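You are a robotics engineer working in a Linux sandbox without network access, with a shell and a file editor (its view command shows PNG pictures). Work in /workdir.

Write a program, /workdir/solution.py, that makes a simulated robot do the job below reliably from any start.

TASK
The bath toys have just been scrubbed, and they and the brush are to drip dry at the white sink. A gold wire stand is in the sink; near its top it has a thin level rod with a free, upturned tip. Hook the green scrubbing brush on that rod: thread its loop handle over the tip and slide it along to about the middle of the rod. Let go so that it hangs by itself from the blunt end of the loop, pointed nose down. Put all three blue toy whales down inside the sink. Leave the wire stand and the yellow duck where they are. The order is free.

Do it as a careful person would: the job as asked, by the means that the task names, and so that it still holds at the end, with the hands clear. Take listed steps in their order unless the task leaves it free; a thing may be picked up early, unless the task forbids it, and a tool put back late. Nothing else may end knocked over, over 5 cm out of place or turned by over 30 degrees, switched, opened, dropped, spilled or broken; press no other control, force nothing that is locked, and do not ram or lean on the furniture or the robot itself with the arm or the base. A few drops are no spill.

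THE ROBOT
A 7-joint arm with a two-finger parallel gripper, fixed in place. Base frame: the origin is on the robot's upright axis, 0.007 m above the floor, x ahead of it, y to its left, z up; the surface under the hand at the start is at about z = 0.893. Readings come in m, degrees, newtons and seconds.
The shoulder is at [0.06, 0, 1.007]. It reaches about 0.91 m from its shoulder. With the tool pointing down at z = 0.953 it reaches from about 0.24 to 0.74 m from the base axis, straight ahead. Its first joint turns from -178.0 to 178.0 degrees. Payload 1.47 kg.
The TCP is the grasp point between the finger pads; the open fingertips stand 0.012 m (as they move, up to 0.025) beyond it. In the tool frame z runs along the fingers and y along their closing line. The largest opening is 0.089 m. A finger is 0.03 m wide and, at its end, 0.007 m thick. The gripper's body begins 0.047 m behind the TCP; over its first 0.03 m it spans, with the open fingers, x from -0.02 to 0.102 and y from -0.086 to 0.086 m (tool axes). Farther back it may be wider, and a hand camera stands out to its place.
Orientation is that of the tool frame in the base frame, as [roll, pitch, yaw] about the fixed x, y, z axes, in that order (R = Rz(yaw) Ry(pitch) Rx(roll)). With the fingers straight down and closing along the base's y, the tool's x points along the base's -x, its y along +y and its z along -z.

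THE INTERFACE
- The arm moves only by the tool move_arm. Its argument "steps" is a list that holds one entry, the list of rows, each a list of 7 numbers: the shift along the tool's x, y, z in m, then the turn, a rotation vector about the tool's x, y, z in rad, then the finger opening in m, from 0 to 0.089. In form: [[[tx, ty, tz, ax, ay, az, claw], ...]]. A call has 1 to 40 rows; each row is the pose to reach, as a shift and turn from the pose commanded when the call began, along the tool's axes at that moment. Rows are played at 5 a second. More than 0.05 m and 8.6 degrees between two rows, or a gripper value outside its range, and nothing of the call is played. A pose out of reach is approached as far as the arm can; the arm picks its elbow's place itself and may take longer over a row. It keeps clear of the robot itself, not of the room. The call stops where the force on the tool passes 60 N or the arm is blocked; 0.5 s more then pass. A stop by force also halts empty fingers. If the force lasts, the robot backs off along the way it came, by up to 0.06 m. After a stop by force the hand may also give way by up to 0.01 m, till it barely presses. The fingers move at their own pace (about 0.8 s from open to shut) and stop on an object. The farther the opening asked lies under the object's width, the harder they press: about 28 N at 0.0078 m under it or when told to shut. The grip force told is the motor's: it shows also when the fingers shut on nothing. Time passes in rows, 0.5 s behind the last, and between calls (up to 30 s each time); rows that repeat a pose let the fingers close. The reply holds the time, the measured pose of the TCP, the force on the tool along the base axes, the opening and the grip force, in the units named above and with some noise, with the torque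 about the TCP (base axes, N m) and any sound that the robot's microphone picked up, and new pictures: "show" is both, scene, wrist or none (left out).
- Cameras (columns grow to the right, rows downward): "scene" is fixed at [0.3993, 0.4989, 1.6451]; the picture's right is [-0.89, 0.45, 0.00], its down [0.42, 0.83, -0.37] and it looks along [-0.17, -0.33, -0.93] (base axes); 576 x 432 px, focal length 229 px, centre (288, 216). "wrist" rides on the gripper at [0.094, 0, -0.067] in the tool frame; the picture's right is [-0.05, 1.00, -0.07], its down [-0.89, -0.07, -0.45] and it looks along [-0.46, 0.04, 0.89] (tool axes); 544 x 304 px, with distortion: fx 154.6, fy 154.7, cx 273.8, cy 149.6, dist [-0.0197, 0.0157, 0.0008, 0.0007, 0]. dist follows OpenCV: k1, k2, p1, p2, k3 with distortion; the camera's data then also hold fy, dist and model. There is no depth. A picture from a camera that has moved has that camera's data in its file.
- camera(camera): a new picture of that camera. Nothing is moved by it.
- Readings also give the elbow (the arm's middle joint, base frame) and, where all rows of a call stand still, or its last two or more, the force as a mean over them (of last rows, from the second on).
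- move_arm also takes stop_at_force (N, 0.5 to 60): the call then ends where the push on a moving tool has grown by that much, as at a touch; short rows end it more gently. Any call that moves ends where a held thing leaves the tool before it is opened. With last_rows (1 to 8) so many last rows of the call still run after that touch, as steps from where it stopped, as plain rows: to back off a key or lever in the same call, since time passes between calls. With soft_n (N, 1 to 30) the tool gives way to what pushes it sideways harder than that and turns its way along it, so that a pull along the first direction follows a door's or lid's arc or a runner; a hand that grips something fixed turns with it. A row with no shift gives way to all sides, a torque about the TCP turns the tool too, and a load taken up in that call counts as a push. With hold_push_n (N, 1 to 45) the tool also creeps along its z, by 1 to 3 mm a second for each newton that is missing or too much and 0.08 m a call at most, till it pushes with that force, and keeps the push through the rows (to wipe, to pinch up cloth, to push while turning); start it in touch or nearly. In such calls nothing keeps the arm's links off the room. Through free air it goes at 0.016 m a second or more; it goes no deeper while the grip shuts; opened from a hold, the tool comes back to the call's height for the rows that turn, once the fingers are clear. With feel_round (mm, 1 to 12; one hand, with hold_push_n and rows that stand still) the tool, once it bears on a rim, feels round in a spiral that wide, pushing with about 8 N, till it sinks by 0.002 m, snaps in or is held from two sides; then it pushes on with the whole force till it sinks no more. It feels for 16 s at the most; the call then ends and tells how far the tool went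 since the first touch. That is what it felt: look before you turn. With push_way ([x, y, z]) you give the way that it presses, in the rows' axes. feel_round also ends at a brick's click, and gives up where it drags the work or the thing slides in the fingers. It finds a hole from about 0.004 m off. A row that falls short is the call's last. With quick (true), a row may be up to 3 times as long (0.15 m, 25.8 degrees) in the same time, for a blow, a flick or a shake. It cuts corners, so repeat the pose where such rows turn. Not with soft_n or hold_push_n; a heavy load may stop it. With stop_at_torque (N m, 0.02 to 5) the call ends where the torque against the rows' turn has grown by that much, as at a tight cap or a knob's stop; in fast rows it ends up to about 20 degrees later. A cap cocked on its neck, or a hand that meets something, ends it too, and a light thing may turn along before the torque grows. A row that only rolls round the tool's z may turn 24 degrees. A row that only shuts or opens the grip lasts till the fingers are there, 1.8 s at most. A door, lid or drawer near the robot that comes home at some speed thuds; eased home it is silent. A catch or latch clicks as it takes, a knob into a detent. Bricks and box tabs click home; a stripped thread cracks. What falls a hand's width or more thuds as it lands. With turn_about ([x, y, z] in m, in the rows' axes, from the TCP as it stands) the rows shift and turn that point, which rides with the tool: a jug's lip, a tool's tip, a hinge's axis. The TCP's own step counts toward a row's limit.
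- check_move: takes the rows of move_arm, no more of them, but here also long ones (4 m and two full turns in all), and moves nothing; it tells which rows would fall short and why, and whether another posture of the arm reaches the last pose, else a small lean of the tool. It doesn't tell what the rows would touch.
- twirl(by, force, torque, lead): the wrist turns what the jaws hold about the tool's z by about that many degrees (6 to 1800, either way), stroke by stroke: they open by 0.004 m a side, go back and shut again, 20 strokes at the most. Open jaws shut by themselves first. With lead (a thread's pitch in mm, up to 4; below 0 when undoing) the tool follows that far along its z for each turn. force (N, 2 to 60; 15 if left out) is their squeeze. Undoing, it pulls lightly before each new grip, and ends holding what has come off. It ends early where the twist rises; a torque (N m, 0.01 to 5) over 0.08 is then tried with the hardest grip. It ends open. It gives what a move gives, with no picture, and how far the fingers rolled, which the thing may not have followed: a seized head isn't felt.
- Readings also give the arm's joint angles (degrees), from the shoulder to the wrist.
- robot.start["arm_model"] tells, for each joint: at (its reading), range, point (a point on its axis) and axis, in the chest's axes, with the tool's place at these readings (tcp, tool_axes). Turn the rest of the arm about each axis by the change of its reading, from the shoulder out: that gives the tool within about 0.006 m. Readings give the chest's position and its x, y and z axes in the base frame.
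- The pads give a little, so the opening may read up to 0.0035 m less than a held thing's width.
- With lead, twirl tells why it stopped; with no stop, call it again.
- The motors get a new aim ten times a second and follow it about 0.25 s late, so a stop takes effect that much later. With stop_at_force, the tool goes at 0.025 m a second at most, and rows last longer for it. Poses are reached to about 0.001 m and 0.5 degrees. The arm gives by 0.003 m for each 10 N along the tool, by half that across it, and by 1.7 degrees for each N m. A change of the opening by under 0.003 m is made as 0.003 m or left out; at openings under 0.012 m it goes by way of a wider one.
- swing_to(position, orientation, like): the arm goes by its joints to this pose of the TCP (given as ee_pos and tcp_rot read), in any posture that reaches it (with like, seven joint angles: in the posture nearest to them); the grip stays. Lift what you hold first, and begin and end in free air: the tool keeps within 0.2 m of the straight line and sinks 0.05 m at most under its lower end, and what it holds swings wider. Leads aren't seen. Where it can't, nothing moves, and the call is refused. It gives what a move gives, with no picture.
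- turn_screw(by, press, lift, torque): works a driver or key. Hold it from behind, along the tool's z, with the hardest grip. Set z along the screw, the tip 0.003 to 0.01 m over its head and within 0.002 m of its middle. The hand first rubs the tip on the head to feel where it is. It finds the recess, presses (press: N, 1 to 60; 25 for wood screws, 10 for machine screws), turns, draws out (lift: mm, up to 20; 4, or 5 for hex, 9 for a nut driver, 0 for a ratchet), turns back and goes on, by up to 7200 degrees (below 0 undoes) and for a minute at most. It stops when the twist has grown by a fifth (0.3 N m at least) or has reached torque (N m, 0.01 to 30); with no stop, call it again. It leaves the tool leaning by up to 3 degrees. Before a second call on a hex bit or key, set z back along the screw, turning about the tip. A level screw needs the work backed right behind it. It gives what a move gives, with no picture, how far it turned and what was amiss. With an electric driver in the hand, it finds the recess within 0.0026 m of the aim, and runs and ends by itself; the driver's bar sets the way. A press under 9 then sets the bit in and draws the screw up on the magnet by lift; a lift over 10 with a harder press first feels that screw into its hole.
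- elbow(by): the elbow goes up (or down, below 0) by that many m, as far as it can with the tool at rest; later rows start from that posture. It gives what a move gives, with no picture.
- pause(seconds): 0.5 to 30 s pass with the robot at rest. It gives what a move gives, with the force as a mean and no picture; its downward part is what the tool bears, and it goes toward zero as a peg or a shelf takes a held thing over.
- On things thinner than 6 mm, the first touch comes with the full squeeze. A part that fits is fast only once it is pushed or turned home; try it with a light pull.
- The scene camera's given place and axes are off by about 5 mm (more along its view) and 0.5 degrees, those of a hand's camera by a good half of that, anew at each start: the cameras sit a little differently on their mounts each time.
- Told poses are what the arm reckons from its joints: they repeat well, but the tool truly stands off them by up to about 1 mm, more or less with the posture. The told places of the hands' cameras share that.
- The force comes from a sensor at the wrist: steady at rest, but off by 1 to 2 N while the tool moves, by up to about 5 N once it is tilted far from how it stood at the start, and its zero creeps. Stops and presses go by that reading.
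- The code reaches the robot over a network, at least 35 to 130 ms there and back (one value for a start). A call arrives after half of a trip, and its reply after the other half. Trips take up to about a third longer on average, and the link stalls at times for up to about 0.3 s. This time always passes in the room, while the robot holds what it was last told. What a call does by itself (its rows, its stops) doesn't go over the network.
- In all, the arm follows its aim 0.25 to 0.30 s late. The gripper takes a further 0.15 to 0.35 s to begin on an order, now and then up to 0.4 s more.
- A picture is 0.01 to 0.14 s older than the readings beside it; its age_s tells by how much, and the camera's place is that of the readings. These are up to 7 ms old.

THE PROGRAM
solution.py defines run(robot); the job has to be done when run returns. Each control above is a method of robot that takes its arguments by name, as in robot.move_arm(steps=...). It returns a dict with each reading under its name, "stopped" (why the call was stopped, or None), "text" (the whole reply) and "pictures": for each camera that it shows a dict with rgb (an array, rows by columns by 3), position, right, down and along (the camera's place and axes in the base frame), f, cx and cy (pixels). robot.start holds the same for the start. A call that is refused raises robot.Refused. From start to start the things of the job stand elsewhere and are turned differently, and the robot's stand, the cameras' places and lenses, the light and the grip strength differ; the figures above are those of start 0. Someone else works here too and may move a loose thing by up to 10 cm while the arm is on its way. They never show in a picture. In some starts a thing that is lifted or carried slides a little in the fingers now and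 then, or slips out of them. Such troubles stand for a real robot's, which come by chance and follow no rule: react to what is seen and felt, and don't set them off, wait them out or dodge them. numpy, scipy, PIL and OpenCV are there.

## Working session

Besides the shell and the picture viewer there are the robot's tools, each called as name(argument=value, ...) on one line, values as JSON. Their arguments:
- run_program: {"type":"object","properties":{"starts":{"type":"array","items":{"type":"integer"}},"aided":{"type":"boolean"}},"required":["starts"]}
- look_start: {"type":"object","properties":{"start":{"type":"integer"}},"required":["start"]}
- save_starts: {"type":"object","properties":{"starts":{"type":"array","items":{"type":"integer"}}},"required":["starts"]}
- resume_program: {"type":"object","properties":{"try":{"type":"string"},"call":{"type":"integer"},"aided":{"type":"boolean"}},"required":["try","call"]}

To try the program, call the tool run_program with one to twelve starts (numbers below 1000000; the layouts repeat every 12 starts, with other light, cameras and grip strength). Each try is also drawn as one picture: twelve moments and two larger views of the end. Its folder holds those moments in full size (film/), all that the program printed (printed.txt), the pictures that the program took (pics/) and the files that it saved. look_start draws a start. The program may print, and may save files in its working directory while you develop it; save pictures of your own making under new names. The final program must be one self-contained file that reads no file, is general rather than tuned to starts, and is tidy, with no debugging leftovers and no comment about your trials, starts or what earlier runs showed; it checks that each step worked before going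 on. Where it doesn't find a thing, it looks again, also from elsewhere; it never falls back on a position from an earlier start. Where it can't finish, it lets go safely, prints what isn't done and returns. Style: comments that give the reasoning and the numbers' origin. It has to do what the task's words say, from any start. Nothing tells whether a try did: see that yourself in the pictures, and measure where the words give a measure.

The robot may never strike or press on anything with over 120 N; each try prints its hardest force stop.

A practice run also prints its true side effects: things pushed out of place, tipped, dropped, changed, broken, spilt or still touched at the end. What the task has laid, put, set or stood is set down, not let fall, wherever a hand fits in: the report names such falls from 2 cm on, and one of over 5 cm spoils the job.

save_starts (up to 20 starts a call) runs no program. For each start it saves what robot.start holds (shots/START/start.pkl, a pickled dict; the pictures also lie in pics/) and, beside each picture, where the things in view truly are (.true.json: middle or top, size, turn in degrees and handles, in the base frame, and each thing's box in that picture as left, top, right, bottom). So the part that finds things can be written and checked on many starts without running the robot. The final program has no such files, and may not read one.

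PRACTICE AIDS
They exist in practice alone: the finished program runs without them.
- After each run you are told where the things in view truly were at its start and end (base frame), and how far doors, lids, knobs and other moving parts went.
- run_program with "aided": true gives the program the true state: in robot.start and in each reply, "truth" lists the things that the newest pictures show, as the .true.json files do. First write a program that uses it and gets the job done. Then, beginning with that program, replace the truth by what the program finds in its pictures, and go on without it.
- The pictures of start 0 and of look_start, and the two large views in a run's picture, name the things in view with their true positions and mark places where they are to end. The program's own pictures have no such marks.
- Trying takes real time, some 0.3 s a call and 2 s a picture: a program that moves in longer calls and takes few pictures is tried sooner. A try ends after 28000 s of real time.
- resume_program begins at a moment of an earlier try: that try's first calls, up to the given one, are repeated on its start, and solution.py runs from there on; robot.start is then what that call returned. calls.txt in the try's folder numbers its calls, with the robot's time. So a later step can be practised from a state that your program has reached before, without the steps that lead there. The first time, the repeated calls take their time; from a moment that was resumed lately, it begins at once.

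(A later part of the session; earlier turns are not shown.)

```bash
cd /workdir; sed -n 520,1050p solution.py
```

```text
        x += np.linalg.solve(slope.T * weight @ slope + prior, slope.T @ (weight * gap) - prior @ x)
        x[6] = np.clip(x[6], -0.16, 0.12)  # sizes differ by some percent only
        fitted = Thing(thing.kind, pivot @ Pose().nudged(x[:3], x[3:6]) @ pivot.inv @ thing.pose,
                       thing.scale * np.exp(x[6]))
    fitted.match = overlap(views, fitted)
    return fitted


def overlap(views, thing):
    """Intersection over union of the thing's outline and the colour around it."""
    balls, shares, weights = thing.balls, [], []
    box = np.stack(np.meshgrid(*[(-1, 1)] * 3), axis=-1).reshape(-1, 1, 3)
    around = (balls[::3, :3] + box * (0.6 * balls[::3, 3:] + 0.008)).reshape(-1, 3)
    for view in views:
        pixels = view.project(around)
        low, high = np.maximum(pixels.min(axis=0), 0), np.minimum(pixels.max(axis=0), view.size)
        if np.any(high - low < 8) or view.pose.inv(thing.pose.p)[2] < 0.02:
            continue
        grid = np.stack(np.meshgrid(*np.linspace(low, high, 28).T), axis=-1)
        colour, seen = view.sample(view.mask(thing.kind.colour), grid)
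        eye, rays = view.pose.p[None], view.rays(grid[seen])
        gap, veiled = nearest_balls(eye, rays, balls)[0], thing.veiled(eye, rays)
        inside = (gap < 0.0005) & (veiled < 0.002)
        fringe = (veiled >= 0.002) & (veiled < 0.009)  # the plate shows through the outer bristles
        colour = (colour[seen] > 127) & (gap < 0.012) & ~fringe
        if inside.sum() > 40:
            shares.append(np.sum(inside & colour) / np.sum(inside | colour))
            weights.append(np.sqrt(inside.sum() * np.prod(high - low)))
    return np.average(shares, weights=weights) if shares else 0.0


def colour_votes(views, colour, points):
    """The share of the views that see this colour at each point of a 2-D array."""
    samples = [v.sample(v.mask(colour), v.project(points)) for v in views]
    return sum(mask / 255 * seen for mask, seen in samples) / (sum(seen for _, seen in samples) + 0.2)


def fit_resting(views, thing, resize=False):
    leeway = STANDING if thing.pose.R[2, 2] > 0.95 else TOPPLED
    return fit_outline(views, thing, leeway, Pose(thing.pose.p), resize)


def find_at(views, kind, place):
    """The thing at about this place of a level surface, whichever way it points and on whichever side it lies."""
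    fits = []
    for roll, rest in kind.rests:
        best = Thing(kind, Pose(place) @ Pose(-kind.middle))
        for turns in (8, 4):  # first from the rough place, then from the fitted one
            axes = turn("z", heading(best.pose) + np.arange(turns) * 2 * np.pi / turns) @ turn("x", roll * DEG)
            guesses = [Pose((*best.pose(kind.middle)[:2], place[2] + rest), R) @ Pose(-kind.middle) for R in axes]
            best = max((fit_resting(views, Thing(kind, guess), True) for guess in guesses), key=lambda t: t.match)
        fits.append(best)
    return max(fits, key=lambda t: t.match + 0.03 * (t is fits[0]))  # a freer fit matches a little better anyway


def matching(things, least):
    return [thing for thing in things if thing.match > least]


def find_things(views, kind, grid, most):
    """Things of this kind that stand on the level surface of `grid`, the best match first."""
    votes = colour_votes(views, kind.colour, grid + kind.rests[0][1] * UP)
    cell = np.linalg.norm(grid[0, 1] - grid[0, 0])
    # A patch of the thing's size stands out from its surroundings; a wide one does not.
    patch = ndimage.gaussian_filter(votes, 0.3 * kind.reach / cell)
    patch -= 0.8 * ndimage.gaussian_filter(votes, kind.reach / cell)
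    peaks = (patch == ndimage.maximum_filter(patch, int(kind.reach / cell))) & (patch > 0.12)
    found = [find_at(views, kind, place) for place in grid[peaks][np.argsort(-patch[peaks])][:most + 4]]
    distinct = []
    for thing in sorted(found, key=lambda t: -t.match):
        if all(np.linalg.norm(thing.pose.p - other.pose.p) > 0.03 for other in distinct):
            distinct.append(thing)
    return distinct


# ---------------------------------------------------------------- finding the wire stand

def wire_image(view):
    """How much each pixel looks like thin gold wire: less blue than what is on both sides of it."""
    red, _, blue = np.log(cv2.GaussianBlur(view.rgb.astype(np.float32), (0, 0), 0.6) + 20).transpose(2, 0, 1)
    gold = cv2.morphologyEx(red - 1.3 * blue, cv2.MORPH_TOPHAT, cv2.getStructuringElement(cv2.MORPH_ELLIPSE, (11, 11)))
    return np.maximum(gold - 0.05, 0)


def wire_response(profile):
    return ndimage.gaussian_filter1d(profile, 2.0, axis=1) - 0.03


def find_stand(views, room):
    """The stand's frame: every place in the sink and every turn is tried against the wires seen."""
    cell, margin = 0.005, 24
    images = [np.minimum(cv2.dilate(wire_image(v), np.ones((3, 3))), 0.25) for v in views]
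    dots = np.concatenate([along_line(wire, 0.015) for wire in STAND_WIRES]) + ROD_HEIGHT * UP
    grid = level_grid((-0.25 - margin * cell, 0.12 + margin * cell),
                      (-0.23 - margin * cell, 0.23 + margin * cell), 0, cell)
    layers = {}
    for z in np.unique(dots[:, 2]):
        points = room(grid + z * UP)
        samples = [v.sample(image, v.project(points)) for v, image in zip(views, images)]
        layers[z] = sum(wire * seen for wire, seen in samples) / (sum(seen for _, seen in samples) + 1)
    rows, columns = np.subtract(grid.shape[:2], 2 * margin)
    best = (-1, None)
    for R in turn("z", np.arange(0, 360, 4) * DEG):
        cells = np.round(dots @ R.T / cell).astype(int) + margin
        score = sum(layers[z][i:i + rows, j:j + columns] for z, (i, j, _) in zip(dots[:, 2], cells))
        i, j = np.unravel_index(np.argmax(score), score.shape)
        if score[i, j] > best[0]:
            best = score[i, j], room @ Pose(grid[i + margin, j + margin] + ROD_HEIGHT * UP, R)
    return best[1]


def refine_stand(views, stand):
    """One view alone tells no depth, so then the stand keeps its height."""
    images = [wire_image(v) for v in views]
    return fit_lines(views, images, stand, STAND_WIRES, wire_response, (8, 5, 3, 3), level=len(views) == 1)


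def on_rod(stand, along, x, swing=0.0):
    """The brush's pose so far along the rod, with the rod at this x in its loop.

    The nose points down and the loop away from the uprights. The brush leans by 14 degrees, which
    puts its centre of mass (at z = 0.035) under the rod, so that it does not swing when let go.
    """
    R = turn("z", swing) @ turn("x", 14 * DEG) @ np.array([[0, -1, 0], [0, 0, 1], [-1, 0, 0.0]])
    return stand @ Pose((along, 0, 0), R) @ Pose((-x, 0, -0.049))


def find_hanging(views, stand):
    """The brush as it would hang on the rod; its match tells whether it does."""
    guesses = [Thing(BRUSHES, on_rod(stand, along, LOOP_END)) for along in (-0.04, 0, 0.04)]
    return max((fit_outline(views, guess, HANGING) for guess in guesses), key=lambda t: t.match)


# ---------------------------------------------------------------- whatever else stands about

def strangeness(rgb, seen):
    """0 where a plan picture has the colour of the plain surface about that place, 1 where not."""
    colour = np.log(rgb.astype(np.float32) + 20)
    tint = colour - colour.mean(axis=2, keepdims=True)
    off = np.abs(tint - np.median(tint[seen], axis=0)).max(axis=2)
    plain = seen & (off <= max(0.035, np.median(off[seen])))
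    ground = np.median(colour[plain], axis=0)
    for width in (0, 41, 25, 19, 19):  # the ground colour follows light and glare ever more closely
        if width:
            weighted = np.dstack([colour * plain[..., None], plain]).astype(np.float32)
            weighted = cv2.blur(cv2.blur(weighted, (width, width)), (width, width))
            ground = (weighted[..., :3] + 0.01 * ground) / (weighted[..., 3:] + 0.01)
        spread, axes = np.linalg.eigh(np.cov((colour - ground)[plain].T))
        spread = np.sqrt(np.abs(spread) + np.array([0.007, 0.009, 0.04]) ** 2)
        distance = np.linalg.norm((colour - ground) @ (axes / spread).astype(np.float32), axis=2)
        smooth = cv2.blur(np.minimum(distance, 8), (3, 3))
        plain = seen & (smooth <= max(3, np.percentile(smooth[seen], 30)))
    return cv2.morphologyEx(np.clip((distance - 3) / 2, 0, 1), cv2.MORPH_CLOSE, np.ones((3, 3)))


def carve_heights(views, room, plane, floor, known):
    """Heights over the floor, for the cells of a level grid: a visual hull.

    A point is filled where three in four of the views that see it see something strange there.
    The pictures are read through `plane`; what the `known` balls hide counts as not seen.
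    """
    cell, plans = plane[0, 1, 1] - plane[0, 0, 1], []
    for view in views:
        eye = room.inv(view.pose.p)
        rgb, seen = view.sample(cv2.GaussianBlur(view.rgb, (0, 0), 0.7), view.project(room(plane)))
        seen &= np.linalg.norm(plane - eye, axis=2) < 2.5 * (eye[2] - plane[0, 0, 2])
        seen[seen] = nearest_balls(eye[None], unit(plane[seen] - eye), known)[0] > 0
        if seen.sum() > 2000:
            plans.append((eye, np.dstack([strangeness(rgb, seen) * seen, seen]).astype(np.float32)))
    levels, votes = np.arange(0.005, TALLEST, 0.005), []
    for level in levels:
        total = np.zeros(plane.shape[:2] + (2,))
        for eye, plan in plans:
            zoom = (eye[2] - plane[0, 0, 2]) / (eye[2] - floor - level)
            shift = (1 - zoom) * (eye - plane[0, 0])[1::-1] / cell
            total += cv2.warpAffine(plan, np.column_stack([zoom * np.eye(2), shift]), plan.shape[1::-1],
                                    flags=cv2.INTER_LINEAR | cv2.WARP_INVERSE_MAP)
        votes.append((total[..., 0] - 0.75 * total[..., 1] + 0.02) / (total[..., 1] + 1))
    filled = np.cumsum(votes, axis=0)  # things stand on the floor: a column fills from below
    heights = np.where(filled.max(axis=0) > 0.1, levels[filled.argmax(axis=0)], 0)
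    return ndimage.grey_opening(heights, 3)


def footprint(grid, balls, margin):
    """The cells of a level grid that lie under the balls or within the margin beside them."""
    cells = grid.reshape(-1, 3)
    return (nearest_balls(cells, UP[None], balls)[0] < margin).reshape(grid.shape[:2])


def counter_clutter(views, room, things):
    """Rows (x, y, top) in the room frame of what stands on the counter besides these things."""
    grid = level_grid((COUNTER_FRONT + 0.008, WALL - 0.015), (COUNTER_END + 0.008, 1.5), 0, 0.004)
    solids = [placed(room.inv, np.vstack([t.balls[::2], t.bulk])) for t in things]
    known = np.vstack([*solids, DRAIN])
    heights = carve_heights(views, room, grid, 0, known + [0, 0, 0, 0.004])
    for thing, solid in zip(things, solids):
        heights[footprint(grid, solid, thing.kind.shadow)] = 0
    heights *= ndimage.binary_opening(heights > 0, np.ones((5, 5)))

    # A hull rises like a tent over a broad thing. A coloured patch that all views agree on at
    # the height of a sponge or a tub, and that is broader than any bottle, is such a thing's top.
    for colour, top in (("green", 0.032), ("blue", 0.05)):
        patches, _ = ndimage.label(ndimage.binary_closing(
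            (colour_votes(views, colour, room(grid + top * UP)) > 0.6)
            & ~footprint(grid, known, 0.006), iterations=2))
        broad = (np.bincount(patches.ravel())[patches] * 0.004 ** 2 > 0.0045) & (patches > 0)
        if broad.any():
            away = ndimage.distance_transform_edt(~broad) * 0.004
            heights = np.where(away < 0.03, np.minimum(heights, top), heights)
            heights[away < 0.005] = top
    return np.dstack([grid[..., :2], heights])[heights > 0]


def sink_clutter(views, room, stand, things):
    """Rows (x, y, top) in the room frame of what stands in the sink besides the stand and these things."""
    grid = level_grid(SINK_X, (-SINK_SIDE, SINK_SIDE), RIM, 0.003)
    wires = np.vstack([STAND[STAND[:, 2] > -0.21], BASKET]) + [0, 0, 0, 0.007]
    known = np.vstack([placed(room.inv @ stand, wires), DRAIN]
                      + [placed(room.inv, t.bulk) + [0, 0, 0, 0.01] for t in things])
    heights = carve_heights(views, room, grid, SINK_FLOOR, known)
    heights *= ndimage.binary_opening((heights > 0) & ~footprint(grid, known, 0.012), np.ones((6, 6)))
    return np.dstack([grid[..., :2], heights + SINK_FLOOR])[heights > 0]


# ---------------------------------------------------------------- the arm's model

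class Arm:
    """Kinematics and bulk of arm and hand. Postures come in batches: rows of 7 joint angles."""

    def __init__(self, start, camera):
        model = start["arm_model"]
        chest = Pose(start["chest position"], np.transpose(start["chest axes"]))
        self.at = np.radians(model["at"])
        # Close to a joint's end the arm swings its elbow round to go on; 8 degrees keep it from that.
        self.low, self.high = (np.radians(model["range"]) + [8 * DEG, -8 * DEG]).T
        self.points = chest(np.vstack([model["point"], model["tcp"]]))
        self.axes = unit(np.array(model["axis"]) @ chest.R.T)
        self.tool = Rotation.from_matrix(chest.R @ np.transpose(model["tool_axes"])).as_matrix()
        self.shoulder, self.camera = self.points[0], camera

    def forward(self, q):
        """The TCP, the tool's axes, and a point and the axis of every joint."""
        q = np.atleast_2d(q)
        R, place = np.tile(np.eye(3), (len(q), 1, 1)), self.shoulder
        points, axes = np.empty((2, len(q), 7, 3))
        for j, axis in enumerate(self.axes):
            points[:, j], axes[:, j] = place, R @ axis
            angle, cross = (q[:, j] - self.at[j])[:, None, None], np.cross(np.eye(3), axis)
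            R = R @ (np.eye(3) + np.sin(angle) * cross + (1 - np.cos(angle)) * (cross @ cross))
            place = place + R @ (self.points[j + 1] - self.points[j])
        return place, R @ self.tool, points, axes

    def pose(self, q):
        p, R, _, _ = self.forward(q)
        return Pose(p[0], R[0])

    def solve(self, p, R, q, rounds=20):
        """The postures near `q` that bring the tool to these poses, and which of them get there."""
        q = np.array(np.atleast_2d(q), float)
        for _ in range(rounds):
            tcp, tool, points, axes = self.forward(q)
            miss = np.hstack([p - tcp, 0.3 * Rotation.from_matrix(R @ tool.transpose(0, 2, 1)).as_rotvec()])
            if np.abs(miss).max() < 1e-4:
                break
            J = np.concatenate([np.cross(axes, tcp[:, None] - points), 0.3 * axes], axis=2)
            step = (J @ np.linalg.solve(J.transpose(0, 2, 1) @ J + 2e-4 * np.eye(6), miss[..., None]))[..., 0]
            step /= np.maximum(1, np.abs(step).max(axis=1, keepdims=True) / 0.4)
            q = np.clip(q + step, self.low, self.high)
            q[:, 3] = np.maximum(q[:, 3], STRAIGHT_ELBOW)
        return q, np.linalg.norm(miss, axis=1) < 0.001

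    def seeds(self, tools, swivel):
        """Elbow-up postures that face these poses, the elbow swung aside by `swivel`."""
        bearing = np.arctan2(*(tools.p - self.shoulder).T[1::-1])
        q = np.radians([0, 0, 0, 100, 0, 80, 0]) + np.outer(bearing, [1, 0, 0, 0, 0, 0, 0])
        q += np.outer(swivel, [1, 0, -1, 0, 0, 0, 0])
        twist = self.forward(q)[1].transpose(0, 2, 1) @ tools.R
        q[:, 6] = np.arctan2(twist[:, 1, 0] - twist[:, 0, 1], twist[:, 0, 0] + twist[:, 1, 1])
        return q

    def hand(self, opening):
        """The balls of fingers, gripper body and camera, in the tool frame."""
        y, z = opening / 2, fingertip(opening)
        finger = [chain(0.012, (x, y + 0.0035, z - 0.005, 0.005), (x, y + 0.006, z - 0.038, 0.008))
                  for x in (-0.01, 0, 0.01)]
        link = chain(0.018, (0, y + 0.009, z - 0.053, 0.015), (0, y + 0.024, -0.052, 0.02))
        body = [chain(0.03, (x, 0.033, -0.072, 0.027), (x, 0.02, -0.13, 0.029)) for x in (-0.013, 0.013)]
        camera = chain(0.025, (*self.camera((0, 0, -0.012)), 0.023), (0.04, 0, -0.13, 0.015))
        return np.vstack([mirrored(np.vstack(finger + [link] + body)), camera, (-0.048, 0, -0.115, 0.03)])

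    def bulk(self, q, hand):
        """The balls of the arm's links and of `hand` in each posture: centres and radii."""
        tcp, tool, points, axes = self.forward(q)
        joint, other = LINKS[:, :2].astype(int).T
        ahead, aside, across = LINKS[:, 2:5].T[..., None]
        links = (points[:, joint] + ahead * axes[:, joint] + aside * axes[:, other]
                 + across * np.cross(axes[:, joint], axes[:, other]))
        carried = tcp[:, None] + hand[:, :3] @ tool.transpose(0, 2, 1)
        return np.concatenate([links, carried], axis=1), np.r_[LINKS[:, 5], hand[:, 3]]


# ---------------------------------------------------------------- planning

BRUSH_OPENING, WHALE_OPENING = 0.06, 0.076  # these leave 13 mm or more on either side


def skin(balls):
    """Points about 7 mm apart on the balls' surfaces (on golden-angle spirals)."""
    points = []
    for *centre, radius in balls:
        count = int(np.clip(4 * np.pi * (radius / 0.007) ** 2, 6, 500))
        z, angle = np.linspace(-1, 1, count), np.arange(count) * 137.5 * DEG
        ring = np.sqrt(1 - z ** 2)
        points.append(centre + radius * np.column_stack([ring * np.cos(angle), ring * np.sin(angle), z]))
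    return np.vstack(points)


class Planner:
    """Rates postures and ways by how near they come to furniture, clutter and loose things.

    A cost of about 1 is a touch. Costs are soft, as the clutter's hull is larger than the clutter.
    Leaning and twisting cost far less than that, so they only choose among ways that are free.
    """

    def __init__(self, arm, room, clutter, solids, random):
        self.arm, self.room, self.random = arm, room, random
        foot = np.where(clutter[:, 1] > SINK_SIDE, 0, SINK_FLOOR)
        columns = [(clutter - down * UP)[clutter[:, 2] - down > foot] for down in np.arange(0, TALLEST, 0.012)]
        self.tree = cKDTree(np.vstack([room(np.vstack(columns)), skin(np.vstack([PEDESTAL, *solids]))]))

    def distance(self, points):
        distance = self.tree.query(points, eps=0.1, distance_upper_bound=0.11)[0]
        local = self.room.inv(points).astype(np.float32)
        for box in FURNITURE.astype(np.float32):
            x, y, z = (np.maximum(low - local[..., k], local[..., k] - high) for k, (low, high) in enumerate(box))
            outside = np.sqrt(x.clip(0) ** 2 + y.clip(0) ** 2 + z.clip(0) ** 2)
            distance = np.minimum(distance, outside + np.maximum(np.maximum(x, y), z).clip(max=0))
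        return distance

    def risk(self, q, hand, berth=0.0):
        """The cost of each posture. A fingertip wants 7 mm of room, the arm 30 mm, plus the berth."""
        centres, radii = self.arm.bulk(q, hand)
        gaps = self.distance(centres) - radii
        # The hand's bulky parts also have to clear the upper arm and the forearm.
        bulky = (np.arange(len(radii)) >= len(LINKS)) & (radii > 0.015)
        own = np.linalg.norm(centres[:, bulky, None] - centres[:, None, :11], axis=3) - radii[:11]
        gaps[:, bulky] = np.minimum(gaps[:, bulky], own.min(axis=2) - radii[bulky] + berth)
        return (1 - gaps / (0.004 + 0.6 * radii + berth)).clip(0) ** 3 @ (radii / 0.03)

    def rate(self, way, hand, cost, q):
        """Follow batches of tool poses, one after the other, from `q`: the postures and the total costs."""
        cost, q, postures = np.array(cost, float), np.array(np.broadcast_to(q, (len(cost), 7))), []
        for poses in way:
            alive = np.flatnonzero(cost < np.inf)
            if len(alive):
                solved, reached = self.arm.solve(poses[alive].p, poses[alive].R, q[alive])
                if postures:  # a large change of posture on a short way means a singular one nearby
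                    cost[alive] += 3 * (np.abs(solved - q[alive]).max(axis=1) - 0.5).clip(0)
                else:  # the elbow up and the wrist unturned leave most room for later corrections
                    cost[alive] += 0.08 * solved[:, 2] ** 2 + 0.03 * solved[:, 4] ** 2
                cost[alive] += (np.abs(solved[:, 6]) - 150 * DEG).clip(0) + (42 * DEG - solved[:, 3]).clip(0)
                q[alive] = solved
                cost[alive[~reached]] = np.inf
                cost[alive[reached]] += self.risk(solved[reached], hand)
            postures.append(q.copy())
        return np.stack(postures, axis=1), cost

    def search(self, make, size, opening, first=700):
        """The cheapest plan that `make` gives for `size` numbers between -1 and 1 each, with the hand so far open.

        `make` turns the hand's balls and a batch of such numbers into (ways, postures, costs). The best
        of a random draw are bred by differential evolution, the longer the dearer they still are.
        """
        draw, hand = self.random, self.arm.hand(opening)
        x = draw.uniform(-1, 1, (first, size))
        cost = make(hand, *x.T)[2]
        for generation in range(45):
            order = np.argsort(cost)[:36]
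            x, cost = x[order], cost[order]
            if cost[0] < 0.015 * generation or cost[-1] < 1.02 * cost[0]:
                break
            parent, a, b = x[(len(x) * draw.random((3, 100)) ** [[2], [1], [1]]).astype(int)]
            young = parent + draw.uniform(0.3, 1, (100, 1)) * (a - b) * (draw.random(a.shape) < 0.85)
            young = (young + draw.normal(0, 0.1 / (1 + generation), a.shape)).clip(-1, 1)
            x, cost = np.vstack([x, young]), np.r_[cost, make(hand, *young.T)[2]]
        way, postures, cost = make(hand, *x[[np.argmin(cost)]].T)
        return Plan([poses[0] for poses in way], postures[0], cost[0], opening)

    def waypoints(self, start, goal, count=160):
        """Postures that may be of use between two others: raised and drawn in, or high and in between."""
        draw = self.random.uniform
        via = start + (goal - start) * draw(-0.6, 1.6, (count, 1)).clip(0, 1)
        high = via.copy()
        high[:, 0] += self.random.normal(0, 0.15, count)
        high[:, 1], high[:, 3] = draw(-0.5, 0.5, count), draw(0.9, 1.7, count)
        high[:, [2, 4]] *= draw(0, 1, (count, 1))
        high[:, 5] = np.pi - high[:, 1] - high[:, 3] - draw(0, 0.8, count)  # the tool down or tilted outward
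        via[::2] += (high - via)[::2] * draw(0.2, 1.3, (count // 2, 1)).clip(max=1)
        p, R, _, _ = self.arm.forward(via[1::2])
        p += draw([-0.06, -0.06, 0.03], [0.06, 0.06, 0.3], p.shape)
        p[:, :2] -= (p - self.arm.shoulder)[:, :2] * draw(0, 0.2, (len(p), 1))
        via[1::2] = self.arm.solve(p, R, via[1::2], 10)[0]
        return via.clip(self.arm.low, self.arm.high)

    def route(self, start, goal, hand, laden):
        """Postures that lead from start to goal by straight joint moves, and the worst risk on the way."""
        def rate_leg(a, b):
            length = np.linalg.norm((b - a) * LEVERS)
            q = np.linspace(a, b, int(length / 0.035) + 3)
            # The berth shrinks towards both ends, which lie close to the work.
            from_ends = np.minimum(np.abs(q - start).max(axis=1), np.abs(q - goal).max(axis=1))
            risk = self.risk(q, hand, np.minimum(0.06 * from_ends, 0.03)[:, None]) * (from_ends > 0)
            over_floor = np.mean(self.room.inv(self.arm.forward(q)[0])[:, 0] < SINK_X[0])
            return risk.sum() + laden * length * over_floor, risk.max()  # wet things go over the counter

        direct = rate_leg(start, goal)
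        if direct[0] < 0.03:
            return [goal], direct[1]
        via = self.waypoints(start, goal)
        nodes = np.vstack([start, via[np.argsort(self.risk(via, hand, 0.03).round(1), kind="stable")[:70]], goal])
        for power, stop in ((2, 0.001), (1, 0.04)):  # first by short hops, then by short cuts among these
            costs = stop + 0.3 * np.linalg.norm((nodes - nodes[:, None]) * LEVERS, axis=2) ** power
            risks, legs = {}, [None]
            while not all(leg in risks for leg in legs):  # only what looks cheapest is looked into
                for a, b in set(legs) - set(risks) - {None}:
                    cost, risk = rate_leg(nodes[a], nodes[b])
                    costs[a, b] = costs[b, a] = costs[a, b] + cost
                    risks[a, b] = risks[b, a] = risk
                before, path = dijkstra(costs, indices=0, return_predecessors=True)[1], [len(nodes) - 1]
                while path[0]:
                    path.insert(0, before[path[0]])
                legs = list(zip(path, path[1:]))
            nodes = nodes[path]
        return nodes[1:], max(risks[leg] for leg in legs)


class Plan(NamedTuple):
    way: list  # tool poses
    postures: np.ndarray  # one for each pose
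    cost: float
    opening: float
    feel: bool = False  # whether the fingertips feel their way down to the surface before they grip


def tool_down(yaw, pitch, roll, flip):
    """Tool axes that point down and close along y, with the camera on the +x side (-x if flipped),
    rolled about x, pitched to point towards +x, and then yawed."""
    return turn("z", yaw) @ turn("y", -pitch) @ turn("x", roll + np.pi) @ turn("z", np.pi * flip)


def lookout(arm, bearing, reach, height, tilt, roll):
    """The posture with the TCP so far out and so high, the tool tilted outward and the wrist rolled."""
    tcp = np.r_[arm.shoulder[:2] + (reach, 0), height]
    q = arm.solve(tcp, tool_down(0, tilt, 0, 0), np.radians([0, -20, 0, 90, 0, 60, 0]))[0][0]
    return np.r_[q[0] + bearing, q[1:6], roll]


def survey_postures(arm, room, roll, shift):
    """Two rows of lookouts along sink and counter, which keep the fingers 5 cm over the stand.

    In the first the camera is on the robot's side and looks outward; in the second it is on the
    wall's side and looks down. The farther out a lookout is, the more the tool has to tilt.
    """
    postures = []
    for x, ys, ahead, reaches, tilts, height, wrist in (
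            (-0.33, np.linspace(-0.15, 0.79, 6), 0.09, (0.34, 0.42, 0.6), (0, 0, 20), 0.39, roll),
            (-0.12, np.linspace(0.8, -0.15, 7), -0.04, (0.44, 0.5, 0.68), (28, 28, 40), 0.37, 0)):
        for y in ys:
            over = room((x, y + shift, 0)) - arm.shoulder
            reach = np.clip(np.hypot(*over[:2]) + ahead, reaches[0], reaches[-1])
            postures.append(lookout(arm, np.arctan2(over[1], over[0]), reach, room.p[2] + height,
                                    np.interp(reach, reaches, tilts) * DEG, wrist))
    return postures


def picking_way(tools):
    """From the grip back to where the fingertips hover 3 cm or more over the thing."""
    back = unit(UP - 0.5 * tools.R[..., 2])
    return [tools.nudged(distance * back) for distance in (0, 0.03, 0.075)]


def body_grips(whale, yaw, pitch, roll, flip):
    """Tool poses across the whale's body, and their costs."""
    yaw, roll = 0.8 * yaw, 0.4 * roll
    tools = Pose(whale.pose.p, tool_down(heading(whale.pose) + yaw, pitch, roll, flip))
    # The fingertips go 12 mm past the body's middle, or as far as leaves 6 mm under them.
    lift = (np.abs(tools.R[:, 2]) @ [0.015, 0.034, 0.012] + 0.006 - WHALE_REST * whale.scale).clip(0)
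    # A pad (15 mm to either side) must not meet a fluke: squeezed askew, the whale creeps and pops out.
    flukes = [tools.inv(whale.pose((FLUKES + (0, y, 0)) * whale.scale)) for y in (-0.012, 0.012)]
    snag = (0.026 - np.abs(flukes)[..., 0].min(axis=0)).clip(0)
    return ((tools @ Pose((0, 0, -0.011))).nudged(np.outer(lift, UP)),
            2 * yaw ** 2 + 0.5 * pitch ** 2 + roll ** 2 + 0.5 * (lift / 0.009) ** 4 + (snag * yaw / 0.001) ** 2)


def fluke_grips(whale, yaw, pitch, roll, flip):
    """The same across its flukes, slanting towards its head: the whale then hangs 5 cm lower."""
    axes = tool_down(heading(whale.pose) + 0.2 * yaw, 0.8 * pitch - 0.55, 0.2 * roll, flip)
    return (Pose(whale.pose(FLUKES * whale.scale), axes) @ Pose((0, 0, -0.015)),
            1 + yaw ** 2 + pitch ** 2 + roll ** 2)


def hanging_way(stand, held, swing):
    """Tool poses for a brush held so: before the tip, at it, past it, at the middle, lowered, and backed off.

    The brush is 51 mm wide, so it sets out 3 cm before the tip. The fingers back off 6 cm from the bar.
    """
    way = [on_rod(stand, along, LOOP_MIDDLE, swing) @ held.inv for along in (-0.125, -0.075, -0.052, 0)]
    way.append(on_rod(stand, 0, LOOP_END, swing) @ held.inv)
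    return way + [way[-1] @ Pose((0, 0, -0.085))]


def rate_hanging(planner, stand, held, hand, swing, swivel, cost=0):
    way = hanging_way(stand, held, 0.25 * swing)
    return way, *planner.rate(way, hand, cost + swing ** 2, planner.arm.seeds(way[0], swivel))


def plan_brush(planner, brush, stand):
    """Plans for taking the brush and for hanging it up.

    The grip is on the loop's bar, pitched towards the nose, so that the hand hangs it up from above.
    The camera is at the blunt end: from there it sees how the loop lies against the rod.
    """
    def make(hand, along, pitch, roll, swivel, swing, later_swivel):
        pitch, roll = (20 + 25 * pitch) * DEG, 0.2 * roll
        grips = Pose(BAR + np.outer(along + 1, [0.006, 0, 0]), tool_down(0, pitch, roll, True))
        grips = grips @ Pose((0, 0, -BAR_DEPTH))
        cost = 1.5 * (pitch - 20 * DEG) ** 2 + 20 * roll ** 2 + 0.02 * along ** 2
        way = picking_way(brush.pose @ grips)
        postures, cost = planner.rate(way, hand, cost, planner.arm.seeds(way[0], swivel))
        return way, postures, rate_hanging(planner, stand, grips.inv, hand, swing, later_swivel, cost)[2]
```

```bash
cd /workdir && sed -n 1050,1558p solution.py
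```

```text
    taking = planner.search(make, 6, BRUSH_OPENING)
    held = taking.way[0].inv @ brush.pose
    return taking, planner.search(partial(rate_hanging, planner, stand, held), 2, BRUSH_OPENING, 300)


def plan_parking(planner, held, opening, lean):
    """A way from a free place of the counter, where a brush held so leans so far, back and up."""
    def make(hand, x, y, yaw, more, swivel):
        spots = planner.room(np.column_stack([np.interp(x, (-1, 1), (COUNTER_FRONT + 0.11, WALL - 0.2)),
                                              np.interp(y, (-1, 1), (COUNTER_END + 0.11, 0.95)), 0 * x]))
        brushes = Pose(spots, turn("z", 4 * yaw) @ turn("x", lean + np.sign(lean) * more * 7 * DEG))
        cost = 0.1 * (1 + more) + 5 * (np.linalg.norm(spots - planner.arm.shoulder, axis=1) - 0.6).clip(0)
        for along in (-0.05, 0, 0.05):  # room for it to rock, and to be gripped anew
            cost += 30 * (1 - planner.tree.query(brushes((along, 0, 0.04)))[0] / 0.08).clip(0) ** 2
        tools = brushes.nudged(np.outer(depth_below(brushes.R, FALLEN.bulk), UP)) @ held.inv
        back = tools @ Pose((0, 0, -0.08))
        way = [tools, back, back.nudged(0.07 * UP), tools.nudged(0.1 * UP)]
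        return way, *planner.rate(way, hand, cost, planner.arm.seeds(tools, swivel))

    return planner.search(make, 5, opening, 3000)


def plan_fallen(planner, brush):
    """Plans for taking a fallen brush and for standing it up: a finger in its loop would leave the rod no room.

    Held by its bar, it is let go at a lean of 16 degrees. That keeps the hand off the counter, and is half
    of what it rights itself from (half its foot over the height of its centre of mass). With no room at its
    bar, it is held across plate and bristles, and first laid in a free place.
    """
    def make(spot, beyond, cost, hand, along, pitch, roll, flip, swivel):
        slant = np.sign(brush.pose.R[2, 1]) * (8 + 14 * roll) * DEG  # best is half of its own 15 degrees
        tools = Pose(brush.pose(spot + np.outer(along, [0.015, 0, 0])),
                     tool_down(heading(brush.pose), 0.35 * pitch, slant, flip < 0)) @ Pose((0, 0, -beyond))
        way = [tools @ Pose((0, 0, -back)) for back in (0, 0.04, 0.085)]
        cost = cost + 0.1 * along ** 2 + 1.5 * (pitch ** 2 + roll ** 2)
        return way, *planner.rate(way, hand, cost, planner.arm.seeds(tools, swivel))

    choices = []
    # The bar is 16 mm thick, plate and bristles are 37; the loop leaves a finger 8 mm on either side.
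    for z, beyond, opening, lean, detour in ((BAR[2], 0.0195, 0.032, 16, 0), (PLATE[1] / 2, 0.028, 0.055, 95, 1.5)):
        pinch = np.array([-0.006, 0, z])
        plan = planner.search(partial(make, pinch, beyond, detour), 5, opening)
        # The bar's middle lies 13 mm over the surface, and its height is seen to about 10 mm only.
        choices.append((plan._replace(feel=not detour), pinch, lean * DEG))
    taking, pinch, lean = min(choices, key=lambda choice: choice[0].cost)
    # The pads turn it until its faces lie flat on them.
    normal, closing = brush.pose.R[:, 2], taking.way[0].R[:, 1]
    squared = (brush.pose @ Pose(pinch)).nudged(0, np.cross(normal, closing) / (normal @ closing)) @ Pose(-pinch)
    return taking, plan_parking(planner, taking.way[0].inv @ squared, taking.opening + 0.008,
                                np.copysign(lean, brush.pose.R[2, 1]))


def plan_setting_down(planner, held, opening):
    """A way from free floor of the sink up to over its rim, for a whale held so."""
    room = planner.room

    def make(hand, x, y, yaw, tilt_x, tilt_y, swivel, short, out_x, out_y):
        spots = np.column_stack([np.interp(x, (-1, 1), SINK_X), SINK_SIDE * y, np.full_like(x, SINK_FLOOR)])
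        # Only where rim and stand leave the wrist no room does the hand stop short of the floor.
        short = 0.035 * short.clip(0)
        whales = Pose(room(spots), tool_down(4 * yaw, 0, 0, 0) @ held.R).nudged(
            np.outer(short, UP), 0.65 * np.column_stack([tilt_x, tilt_y, 0 * x]))
        whales = whales.nudged(np.outer(depth_below(whales.R, WHALE), UP))
        # A whale that is let go on its nose rocks back onto its belly; leaning sideways it may roll over.
        cost = 2 * (1 - whales.R[:, 2, 2]) + 2 * whales.R[:, 2, 1] ** 2 + 100 * short + 150 * (short - 0.012).clip(0)
        for part, need in (((0, 0, 0), 0.045), (FLUKES, 0.025)):  # room for body and tail
            over = np.column_stack([whales(part)[:, :2], room(spots)[:, 2] + 0.045])
            cost += 30 * (1 - planner.distance(over) / need).clip(0) ** 2
        cost += 100 * (0.075 - np.linalg.norm((spots - DRAIN[0, :3])[:, :2], axis=1)).clip(0)
        out = np.column_stack([0.08 * out_x, 0.08 * out_y, 0 * x])
        cost += 0.05 * (out_x ** 2 + out_y ** 2)
        way = [(whales @ held.inv).nudged(share * (out + 0.4 * UP)) for share in np.linspace(0, 1, 8) ** 1.3]
        return way, *planner.rate(way, hand, cost, planner.arm.seeds(way[0], swivel))

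    plan = planner.search(make, 9, opening, 1500)
    others = [planner.search(make, 9, opening, 3000) for _ in range(2) if plan.cost > 2]
    return min([plan, *others], key=lambda p: p.cost)


def plan_whale(planner, whale):
    """Plans for taking the whale and for setting it down: by its body, or by its flukes if that leaves more room."""
    def make(hand, yaw, pitch, roll, side, swivel):
        tools, cost = grips(whale, yaw, pitch, roll, side < 0)
        way = picking_way(tools)
        return way, *planner.rate(way, hand, cost, planner.arm.seeds(tools, swivel))

    choices = {}
    for grips, opening in ((body_grips, 0.066), (fluke_grips, 0.044)):
        taking = planner.search(make, 5, WHALE_OPENING)
        leaving = plan_setting_down(planner, taking.way[0].inv @ whale.pose, opening)
        choices[taking.cost + leaving.cost] = taking, leaving
        if min(choices) < 1.5:
            break
    return choices[min(choices)]


# ---------------------------------------------------------------- the robot

WIDE_OPEN = 0.089


class Setback(Exception):
    """A step did not go as planned; the place has to be looked over before going on."""


class Refusal(Setback):
    """The robot did not take an order, and has not moved."""


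class Hand:
    """The robot's controls, in terms of postures and base-frame poses."""

    def __init__(self, robot):
        self.robot, self.reading, self.opening = robot, robot.start, WIDE_OPEN
        self.mount, self.white = Pose(), np.ones(3, np.float32)
        self.arm = Arm(robot.start, self.pose.inv @ self.look().pose)

    def _order(self, control, **arguments):
        try:
            self.reading = {**self.reading, **control(**arguments)}
        except self.robot.Refused as refusal:
            raise Refusal(f"the robot refuses a move ({refusal})") from refusal

    @property
    def pose(self):
        axes = Rotation.from_euler("xyz", self.reading["tcp_rot"], degrees=True)
        return Pose(self.reading["ee_pos"], axes.as_matrix())

    @property
    def posture(self):
        return np.radians(self.reading["joint angles"])

    @property
    def width(self):
        return self.reading["gripper_width"]

    @property
    def shut(self):
        """Whether the fingers have met: nothing here is thinner than 5 mm."""
        return self.width < 0.005

    def look(self):
        self._order(self.robot.camera, camera="wrist")
        return View(self.reading["pictures"]["wrist"], self.pose, self.width, self.mount, self.white)

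    def grip(self, opening):
        """Open or shut the fingers; the repeated rows cover the gripper's late start."""
        self.opening = float(opening)
        self._order(self.robot.move_arm, steps=[[[0, 0, 0, 0, 0, 0, self.opening]] * 3])

    def move(self, goal, speed=0.12, touch=None):
        """Go straight to a pose, or until the force has grown by `touch`; True if it was reached."""
        step = self.pose.inv @ goal
        step = np.r_[step.p, Rotation.from_matrix(step.R).as_rotvec()]
        # A row lasts 0.2 s and may turn 8.6 degrees; a call has 40 rows at most.
        count = max(min(np.linalg.norm(step[:3]) / (0.2 * speed), 39), np.linalg.norm(step[3:]) / (5 * DEG))
        rows = [[*(share * step).tolist(), self.opening] for share in np.linspace(0, 1, int(count) + 2)[1:]]
        self._order(self.robot.move_arm, steps=[rows], **({"stop_at_force": touch} if touch else {}))
        return not self.reading["stopped"]

    def swing(self, posture, halvings=3):
        """Go to a posture by the joints, in halves where the tool would stray from the straight line."""
        start, goal = self.posture, self.arm.pose(posture)
        path = self.arm.forward(np.linspace(start, posture, 15))[0]
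        stray = np.linalg.norm(path - np.linspace(path[0], path[-1], 15), axis=1).max()
        sink = path[[0, -1], 2].min() - path[:, 2].min()
        if (stray < 0.12 and sink < 0.03) or not halvings:  # swing_to allows 0.2 and 0.05
            try:
                self._order(self.robot.swing_to, position=goal.p.tolist(), like=np.degrees(posture).tolist(),
                            orientation=Rotation.from_matrix(goal.R).as_euler("xyz", degrees=True).tolist())
            except Refusal:
                if not halvings:
                    raise
            else:
                if self.reading["stopped"]:
                    raise Setback(f"the arm was stopped ({self.reading['stopped']})")
                return
        self.swing((start + posture) / 2, halvings - 1)
        self.swing(posture, halvings - 1)


# ---------------------------------------------------------------- the job

class Job:
    """What is known of the place, and the steps of the work."""

    def __init__(self, robot):
        self.hand = Hand(robot)
        self.random = np.random.default_rng(0)
        self.room = self.stand = self.clutter = None
        self.waiting, self.done = [], []  # the things still to be moved, and those in their places
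        self.bathed = 0  # the whales that were set down and then seen in the sink
        self.load = None  # the thing in the fingers, posed in the tool frame
        self.troubles = []  # the poses of the things at which something went wrong

    # ------------------------------------------------------------ looking

    def outward_roll(self):
        """The nearer end of the wrist's roll, less 10 degrees: there the camera looks away from the robot."""
        return np.copysign(168 * DEG, self.hand.posture[6])

    def first_look(self):
        """Find the room from close to the robot's column, where nothing stands that high."""
        hand, arm = self.hand, self.hand.arm
        height = arm.shoulder[2] + 0.3  # about as high as the tool gets there while it points down
        hand.move(hand.pose.nudged((height - hand.pose.p[2]) * UP))
        roll, views = self.outward_roll(), []
        for bearings in ((65, 25, -15, -55), (-75, -35, 5, 45)):
            for bearing in bearings:
                hand.swing(lookout(arm, bearing * DEG, 0.34, height, 0, roll))
                views.append(hand.look())
            room, share = refine_room(views, find_room(views, WORKTOP))
            if share > 0.5:
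                self.room = room
                return views
        raise Setback("sink and counter are not found")

    def survey(self):
        """Look the whole place over, each time from other lookouts, and sort out what is where."""
        hand, first = self.hand, self.stand is None
        shift = self.random.uniform(-0.06, 0.06) if self.room else 0
        views = self.first_look() if first else []
        postures = survey_postures(hand.arm, self.room, self.outward_roll(), shift)
        if not first:
            self.travel(postures[0])
            hand.grip(WIDE_OPEN)
        for posture in postures:
            hand.swing(posture)
            views.append(hand.look())
        if first:
            hand.mount, hand.white = calibrate_mount(views), find_white(views, self.room)
            for view in views:
                view.calibrate(hand.mount, hand.white)
            self.room = refine_room(views, find_room(views, WORKTOP))[0]
        self.take_stock(views)

    def take_stock(self, views):
        """Find the stand, the things that are in their places, those that are not yet, and all the rest."""
        room = self.room
        over_counter = [v for v in views if room.inv(v.pose.p)[1] > 0.2]
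        over_sink = [v for v in views if abs(room.inv(v.pose.p)[1]) < 0.5]
        stand, share = refine_stand(over_sink, find_stand(over_sink, room))
        if share < 0.4:  # the wires hide one another, and some vanish against the wood
            raise Setback("the wire stand is not found")
        counter = room(level_grid((COUNTER_FRONT - 0.02, WALL), (COUNTER_END, 1.2), 0, 0.004))
        basin = room(level_grid(SINK_X, (-SINK_SIDE, SINK_SIDE), SINK_FLOOR, 0.004))
        hanging = matching([find_hanging(over_sink, stand)], FAIR)
        # From up here whales that touch in the sink merge into one; those set down were seen from near by.
        known = [t for t in self.done if t.kind is WHALES]
        bathing = max(matching(find_things(over_sink, WHALES, basin, 3), FAIR), known, key=len)
        whales = matching(find_things(over_counter, WHALES, counter, 3), GOOD)[:3 - self.bathed]
        self.done = hanging + bathing[:3 - len(whales)]
        # A brush that has slipped out may lie on its side, or in the sink, where its loop is but 3 pixels thick.
        places = [] if hanging else [(over_counter, counter, GOOD), (over_sink, basin, FAIR)]
        brushes = [found for seen, grid, least in places for kind in (BRUSHES, FALLEN)
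                   for found in matching(find_things(seen, kind, grid, 1), least)]
        self.waiting = sorted(brushes, key=lambda t: -t.match)[:1] + whales
        self.stand = stand
        self.clutter = np.vstack([counter_clutter(views, room, self.waiting),
                                  sink_clutter(over_sink, room, stand, self.done + self.waiting)])

    def check_grip(self):
        if self.hand.shut:
            raise Setback(f"the {self.load.kind.name} has slipped out")

    def look_at_load(self, held):
        """See how the brush sits in the fingers that took it at `held`: it may have slid since.

        A fit finds its way over about 1 cm, so others are begun where the brush's weight would draw it.
        They have to be clearly better, as a picture tells little of a shift along the line of sight.
        """
        view = self.hand.look()
        self.check_grip()
        pads = view.tool @ Pose((0, 0, BAR_DEPTH))
        guesses = [view.tool @ held @ Pose((x, 0, z)) for x in (0, 0.012, 0.024) for z in (0, -0.01, -0.02)]
        fits = [fit_outline([view], Thing(BRUSHES, guess), GRIPPED, pads) for guess in guesses]
        brush = max(fits, key=lambda t: t.match + 0.08 * (t is fits[0]))
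        if brush.match < GOOD:
            raise Setback("the brush does not sit in the fingers as it should")
        self.load.pose = view.tool.inv @ brush.pose
        return view

    @staticmethod
    def check_stand(view, stand):
        """The stand as this view shows it, which has to be where it was: it slides too easily to be felt.

        One view places the tip within 5 mm; about twice that is a shift.
        """
        seen, share = refine_stand([view], stand)
        if share < 0.45 or np.linalg.norm((seen(ROD_TIP) - stand(ROD_TIP))[:2]) > 0.009:
            raise Setback("the wire stand is not where it was")
        return seen

    # ------------------------------------------------------------ moving

    def planner(self, but=None):
        solids = [t.bulk for t in self.waiting + self.done if t is not but]
        return Planner(self.hand.arm, self.room, self.clutter, [placed(self.stand, STAND), *solids], self.random)

    def travel(self, posture):
        """Go to a posture on a way that is nowhere tighter, by a touch, than at its ends."""
        hand, load, planner = self.hand, self.load, self.planner()
        balls = hand.arm.hand(hand.width)
        if load:
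            balls = np.vstack([balls, load.bulk])
        for _ in range(3):
            route, risk = planner.route(hand.posture, posture, balls, load is not None)
            if risk < 1 + planner.risk(np.array([hand.posture, posture]), balls).max():
                break
        else:
            raise Setback("there is no free way for the arm")
        for node in route:
            hand.swing(node)

    def pick_up(self, plan, thing):
        """Come down on the thing in three steps, grip it and lift it."""
        hand, kind = self.hand, thing.kind
        hand.grip(plan.opening)
        self.travel(plan.postures[-1])
        seen, grips = thing, [thing.pose.inv @ pose for pose in plan.way]

        def look_again(distance):
            view = hand.look()
            guess = Thing(kind, Pose((*seen.pose.p[:2], thing.pose.p[2]), seen.pose.R), thing.scale)
            now = fit_outline([view], guess, STANDING, Pose(guess.pose.p))  # one view tells no lean
            if now.match > FAIR and now.pose.near(seen.pose, distance, 2 * distance / kind.reach):
                return now
            if overlap([view], seen) > max(GOOD, now.match - 0.05):  # seen end-on, a fit may stray to no gain
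                return seen
            raise Setback(f"the {kind.name} is not where it was")

        # Somebody may be moving it just now, so it is looked at before each step down and before the grip.
        # The distances are what two looks may differ by: more after the survey, and where fingers hide it.
        try:
            for grip, distance in zip(grips[::-1], (0.012, 0.005, 0.007)):
                seen = look_again(distance)
                if not hand.move(seen.pose @ grip, touch=5):
                    if not hand.pose.near(seen.pose @ grips[0], 0.007, np.inf):
                        raise Setback(f"the fingers met something beside the {kind.name}")
                    hand.move(hand.pose.nudged(0.004 * UP))  # the counter is a little higher than it was seen
            look_again(0.009)
            if plan.feel:
                hand.move(hand.pose.nudged(-0.02 * UP), 0.007, touch=3)
                hand.move(hand.pose.nudged(0.0015 * UP))
            hand.grip(0)
            if not kind.grip_widths[0] < hand.width < kind.grip_widths[1]:
                hand.grip(plan.opening)
                raise Setback(f"the fingers missed the {kind.name}")
            self.waiting.remove(thing)
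            self.load = Thing(kind, grips[0].inv, thing.scale)
        finally:
            hand.move(seen.pose @ grips[-1], 0.08)
        self.check_grip()

    def lower(self, goal):
        """Let the load down until it bears on something near the goal; False if nothing is felt.

        The forces lie just over the 2 N by which the sensor errs while the tool moves.
        """
        margin = 0.012  # twice the error of a height seen
        felt = not (self.hand.move(goal.nudged(margin * UP), touch=3)
                    and self.hand.move(goal.nudged(-margin * UP), 0.007, touch=2.5))
        self.check_grip()
        return felt

    def let_go(self, opening):
        """Open the fingers; returns the thing as it was left."""
        hand, load = self.hand, self.load
        hand.grip(opening)
        self.load = None
        return Thing(load.kind, hand.pose @ load.pose, load.scale)

    def hang_up(self, plan):
        """Thread the loop over the tip, slide it to the middle, rest it on the rod and let go.

        Before each step the brush is seen afresh. If anything is amiss, it is taken off the way it came.
        """
        hand, held, stand = self.hand, self.load.pose, self.stand
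        *threading, middle, lowered, away = [pose @ held for pose in plan.way]
        self.travel(plan.postures[0])
        passed = []
        try:
            for brush in (*threading, middle):
                stand = self.check_stand(self.look_at_load(held), stand)
                if not passed and np.linalg.norm(self.load.pose(BAR) - held(BAR)) > 0.015:  # half a pad
                    raise Setback("the brush has slid too far in the fingers")
                if not hand.move(brush @ self.load.pose.inv, touch=3):
                    raise Setback("the brush caught on the stand")
                passed.append(brush)
            self.look_at_load(held)
            if not self.lower(lowered @ self.load.pose.inv):
                raise Setback("the rod does not bear the brush")
        except Setback:
            for brush in passed[::-1]:
                hand.move(brush @ self.load.pose.inv, 0.04)
            raise
        brush = self.let_go(plan.opening)
        hand.move(hand.pose.nudged(away.p - lowered.p), 0.06)
        brush = fit_outline([hand.look()], brush, HANGING)
        self.done.append(brush)
        if brush.match < FAIR:
            raise Setback("the brush is not seen on the rod")

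    def set_down(self, plan):
        """Take the whale down to the sink's floor, let go, see that it lies there and leave the sink."""
        hand = self.hand
        self.travel(plan.postures[-1])
        try:
            if not hand.move(plan.way[1]):
                raise Setback("the hand was stopped in the sink")
            self.check_grip()
            goal, spot = plan.way[0], self.room.inv @ plan.way[0] @ self.load.pose
            if spot.p[2] - depth_below(spot.R, WHALE) < SINK_FLOOR + 0.004:
                self.lower(goal)  # held by its flukes it tips rather than bears, so no touch is required
            else:  # the rim leaves the wrist no room for the last bit
                hand.move(goal, touch=3)
            whale = self.let_go(hand.width + 0.018)  # just clear of the fins: there is little room down there
            hand.move(plan.way[2], 0.08)
            whale = find_at([hand.look()], WHALES, (*whale.pose.p[:2], self.room.p[2] + SINK_FLOOR))
        finally:
            hand.move(plan.way[-1])
        if whale.match < FAIR:
            raise Setback("the whale is not seen where it was set down")
        self.done.append(whale)
        self.bathed += 1

    def park(self, plan):
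        """Set a fallen brush down and draw the fingers out. The next survey finds how it has come to rest."""
        hand = self.hand
        self.travel(plan.postures[-1])
        if not self.lower(plan.way[0]):
            hand.move(plan.way[-1])
            raise Setback("the counter does not bear the brush")
        self.waiting.append(self.let_go(plan.opening))
        hand.move(hand.pose.nudged(plan.way[1].p - plan.way[0].p), 0.04)
        hand.move(plan.way[2])

    def put_back(self, plan, thing):
        """Set the load down again where it was picked up or, with no way there, on whatever is under it."""
        hand = self.hand
        try:
            self.travel(plan.postures[-1])
            goal = thing.pose @ self.load.pose.inv
        except Setback:
            self.check_grip()
            goal = Pose((*hand.pose.p[:2], self.room.p[2] + SINK_FLOOR), hand.pose.R)
        over = hand.pose
        try:
            self.lower(goal)
            self.waiting.append(self.let_go(plan.opening))
        finally:
            hand.move(over, 0.08)

    def deliver(self, thing):
        """Take a thing to its place. After a setback the hand is empty again."""
        planner = self.planner(but=thing)
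        if thing.kind is BRUSHES:
            leave, (taking, leaving) = self.hang_up, plan_brush(planner, thing, self.stand)
        elif thing.kind is FALLEN:
            leave, (taking, leaving) = self.park, plan_fallen(planner, thing)
        else:
            leave, (taking, leaving) = self.set_down, plan_whale(planner, thing)
        try:
            if not (taking.cost < 8 and leaving.cost < 15):  # more than the oversize of hull and balls explains
                raise Setback(f"there is no room to move the {thing.kind.name}")
            self.pick_up(taking, thing)
            leave(leaving)
        except Setback:
            self.troubles.append(thing.pose)
            if self.load:
                self.hand.grip(0)  # fingers that have just lost their load are still closing
                self.check_grip()
                self.put_back(taking, thing)
            raise
        finally:
            self.load = None

    def agenda(self):
        """The brush first, while nothing lies under the rod, then the nearest whale; what gave trouble, last."""
        return sorted(self.waiting, key=lambda t: (
            sum(t.pose.near(pose, 0.02, np.inf) for pose in self.troubles), t.kind is WHALES,
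            np.linalg.norm(t.pose.p - self.hand.arm.shoulder)))

    def undone(self):
        """What is left of the job, in words."""
        hangs = any(t.kind is BRUSHES and abs(self.stand.inv(t.pose(BAR))[0]) < ROD_MIDDLE for t in self.done)
        whales = sum(t.kind is WHALES for t in self.done)
        return (["the brush does not hang at the middle of the rod"] * (not hangs)
                + [f"the sink is seen to hold {whales} of the 3 whales"] * (whales < 3))


def run(robot):
    job, fruitless = Job(robot), 0
    for rounds_left in range(11, -1, -1):  # about three attempts for each of the four things
        try:
            fruitless += 1
            job.survey()  # the last survey is the check of the whole job, and leaves the hand clear
            if not job.undone():
                print("The brush hangs on the rod and the whales are in the sink.")
                return
            for thing in job.agenda() if rounds_left else []:
                fruitless = 0
                job.deliver(thing)
        except Setback as setback:
            print(f"Looking again: {setback}.")
        if fruitless == 3:  # three surveys running have found nothing to work on
            break
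    print(f"Not done: {' and '.join(job.undone()) or 'the last check'}.")
```

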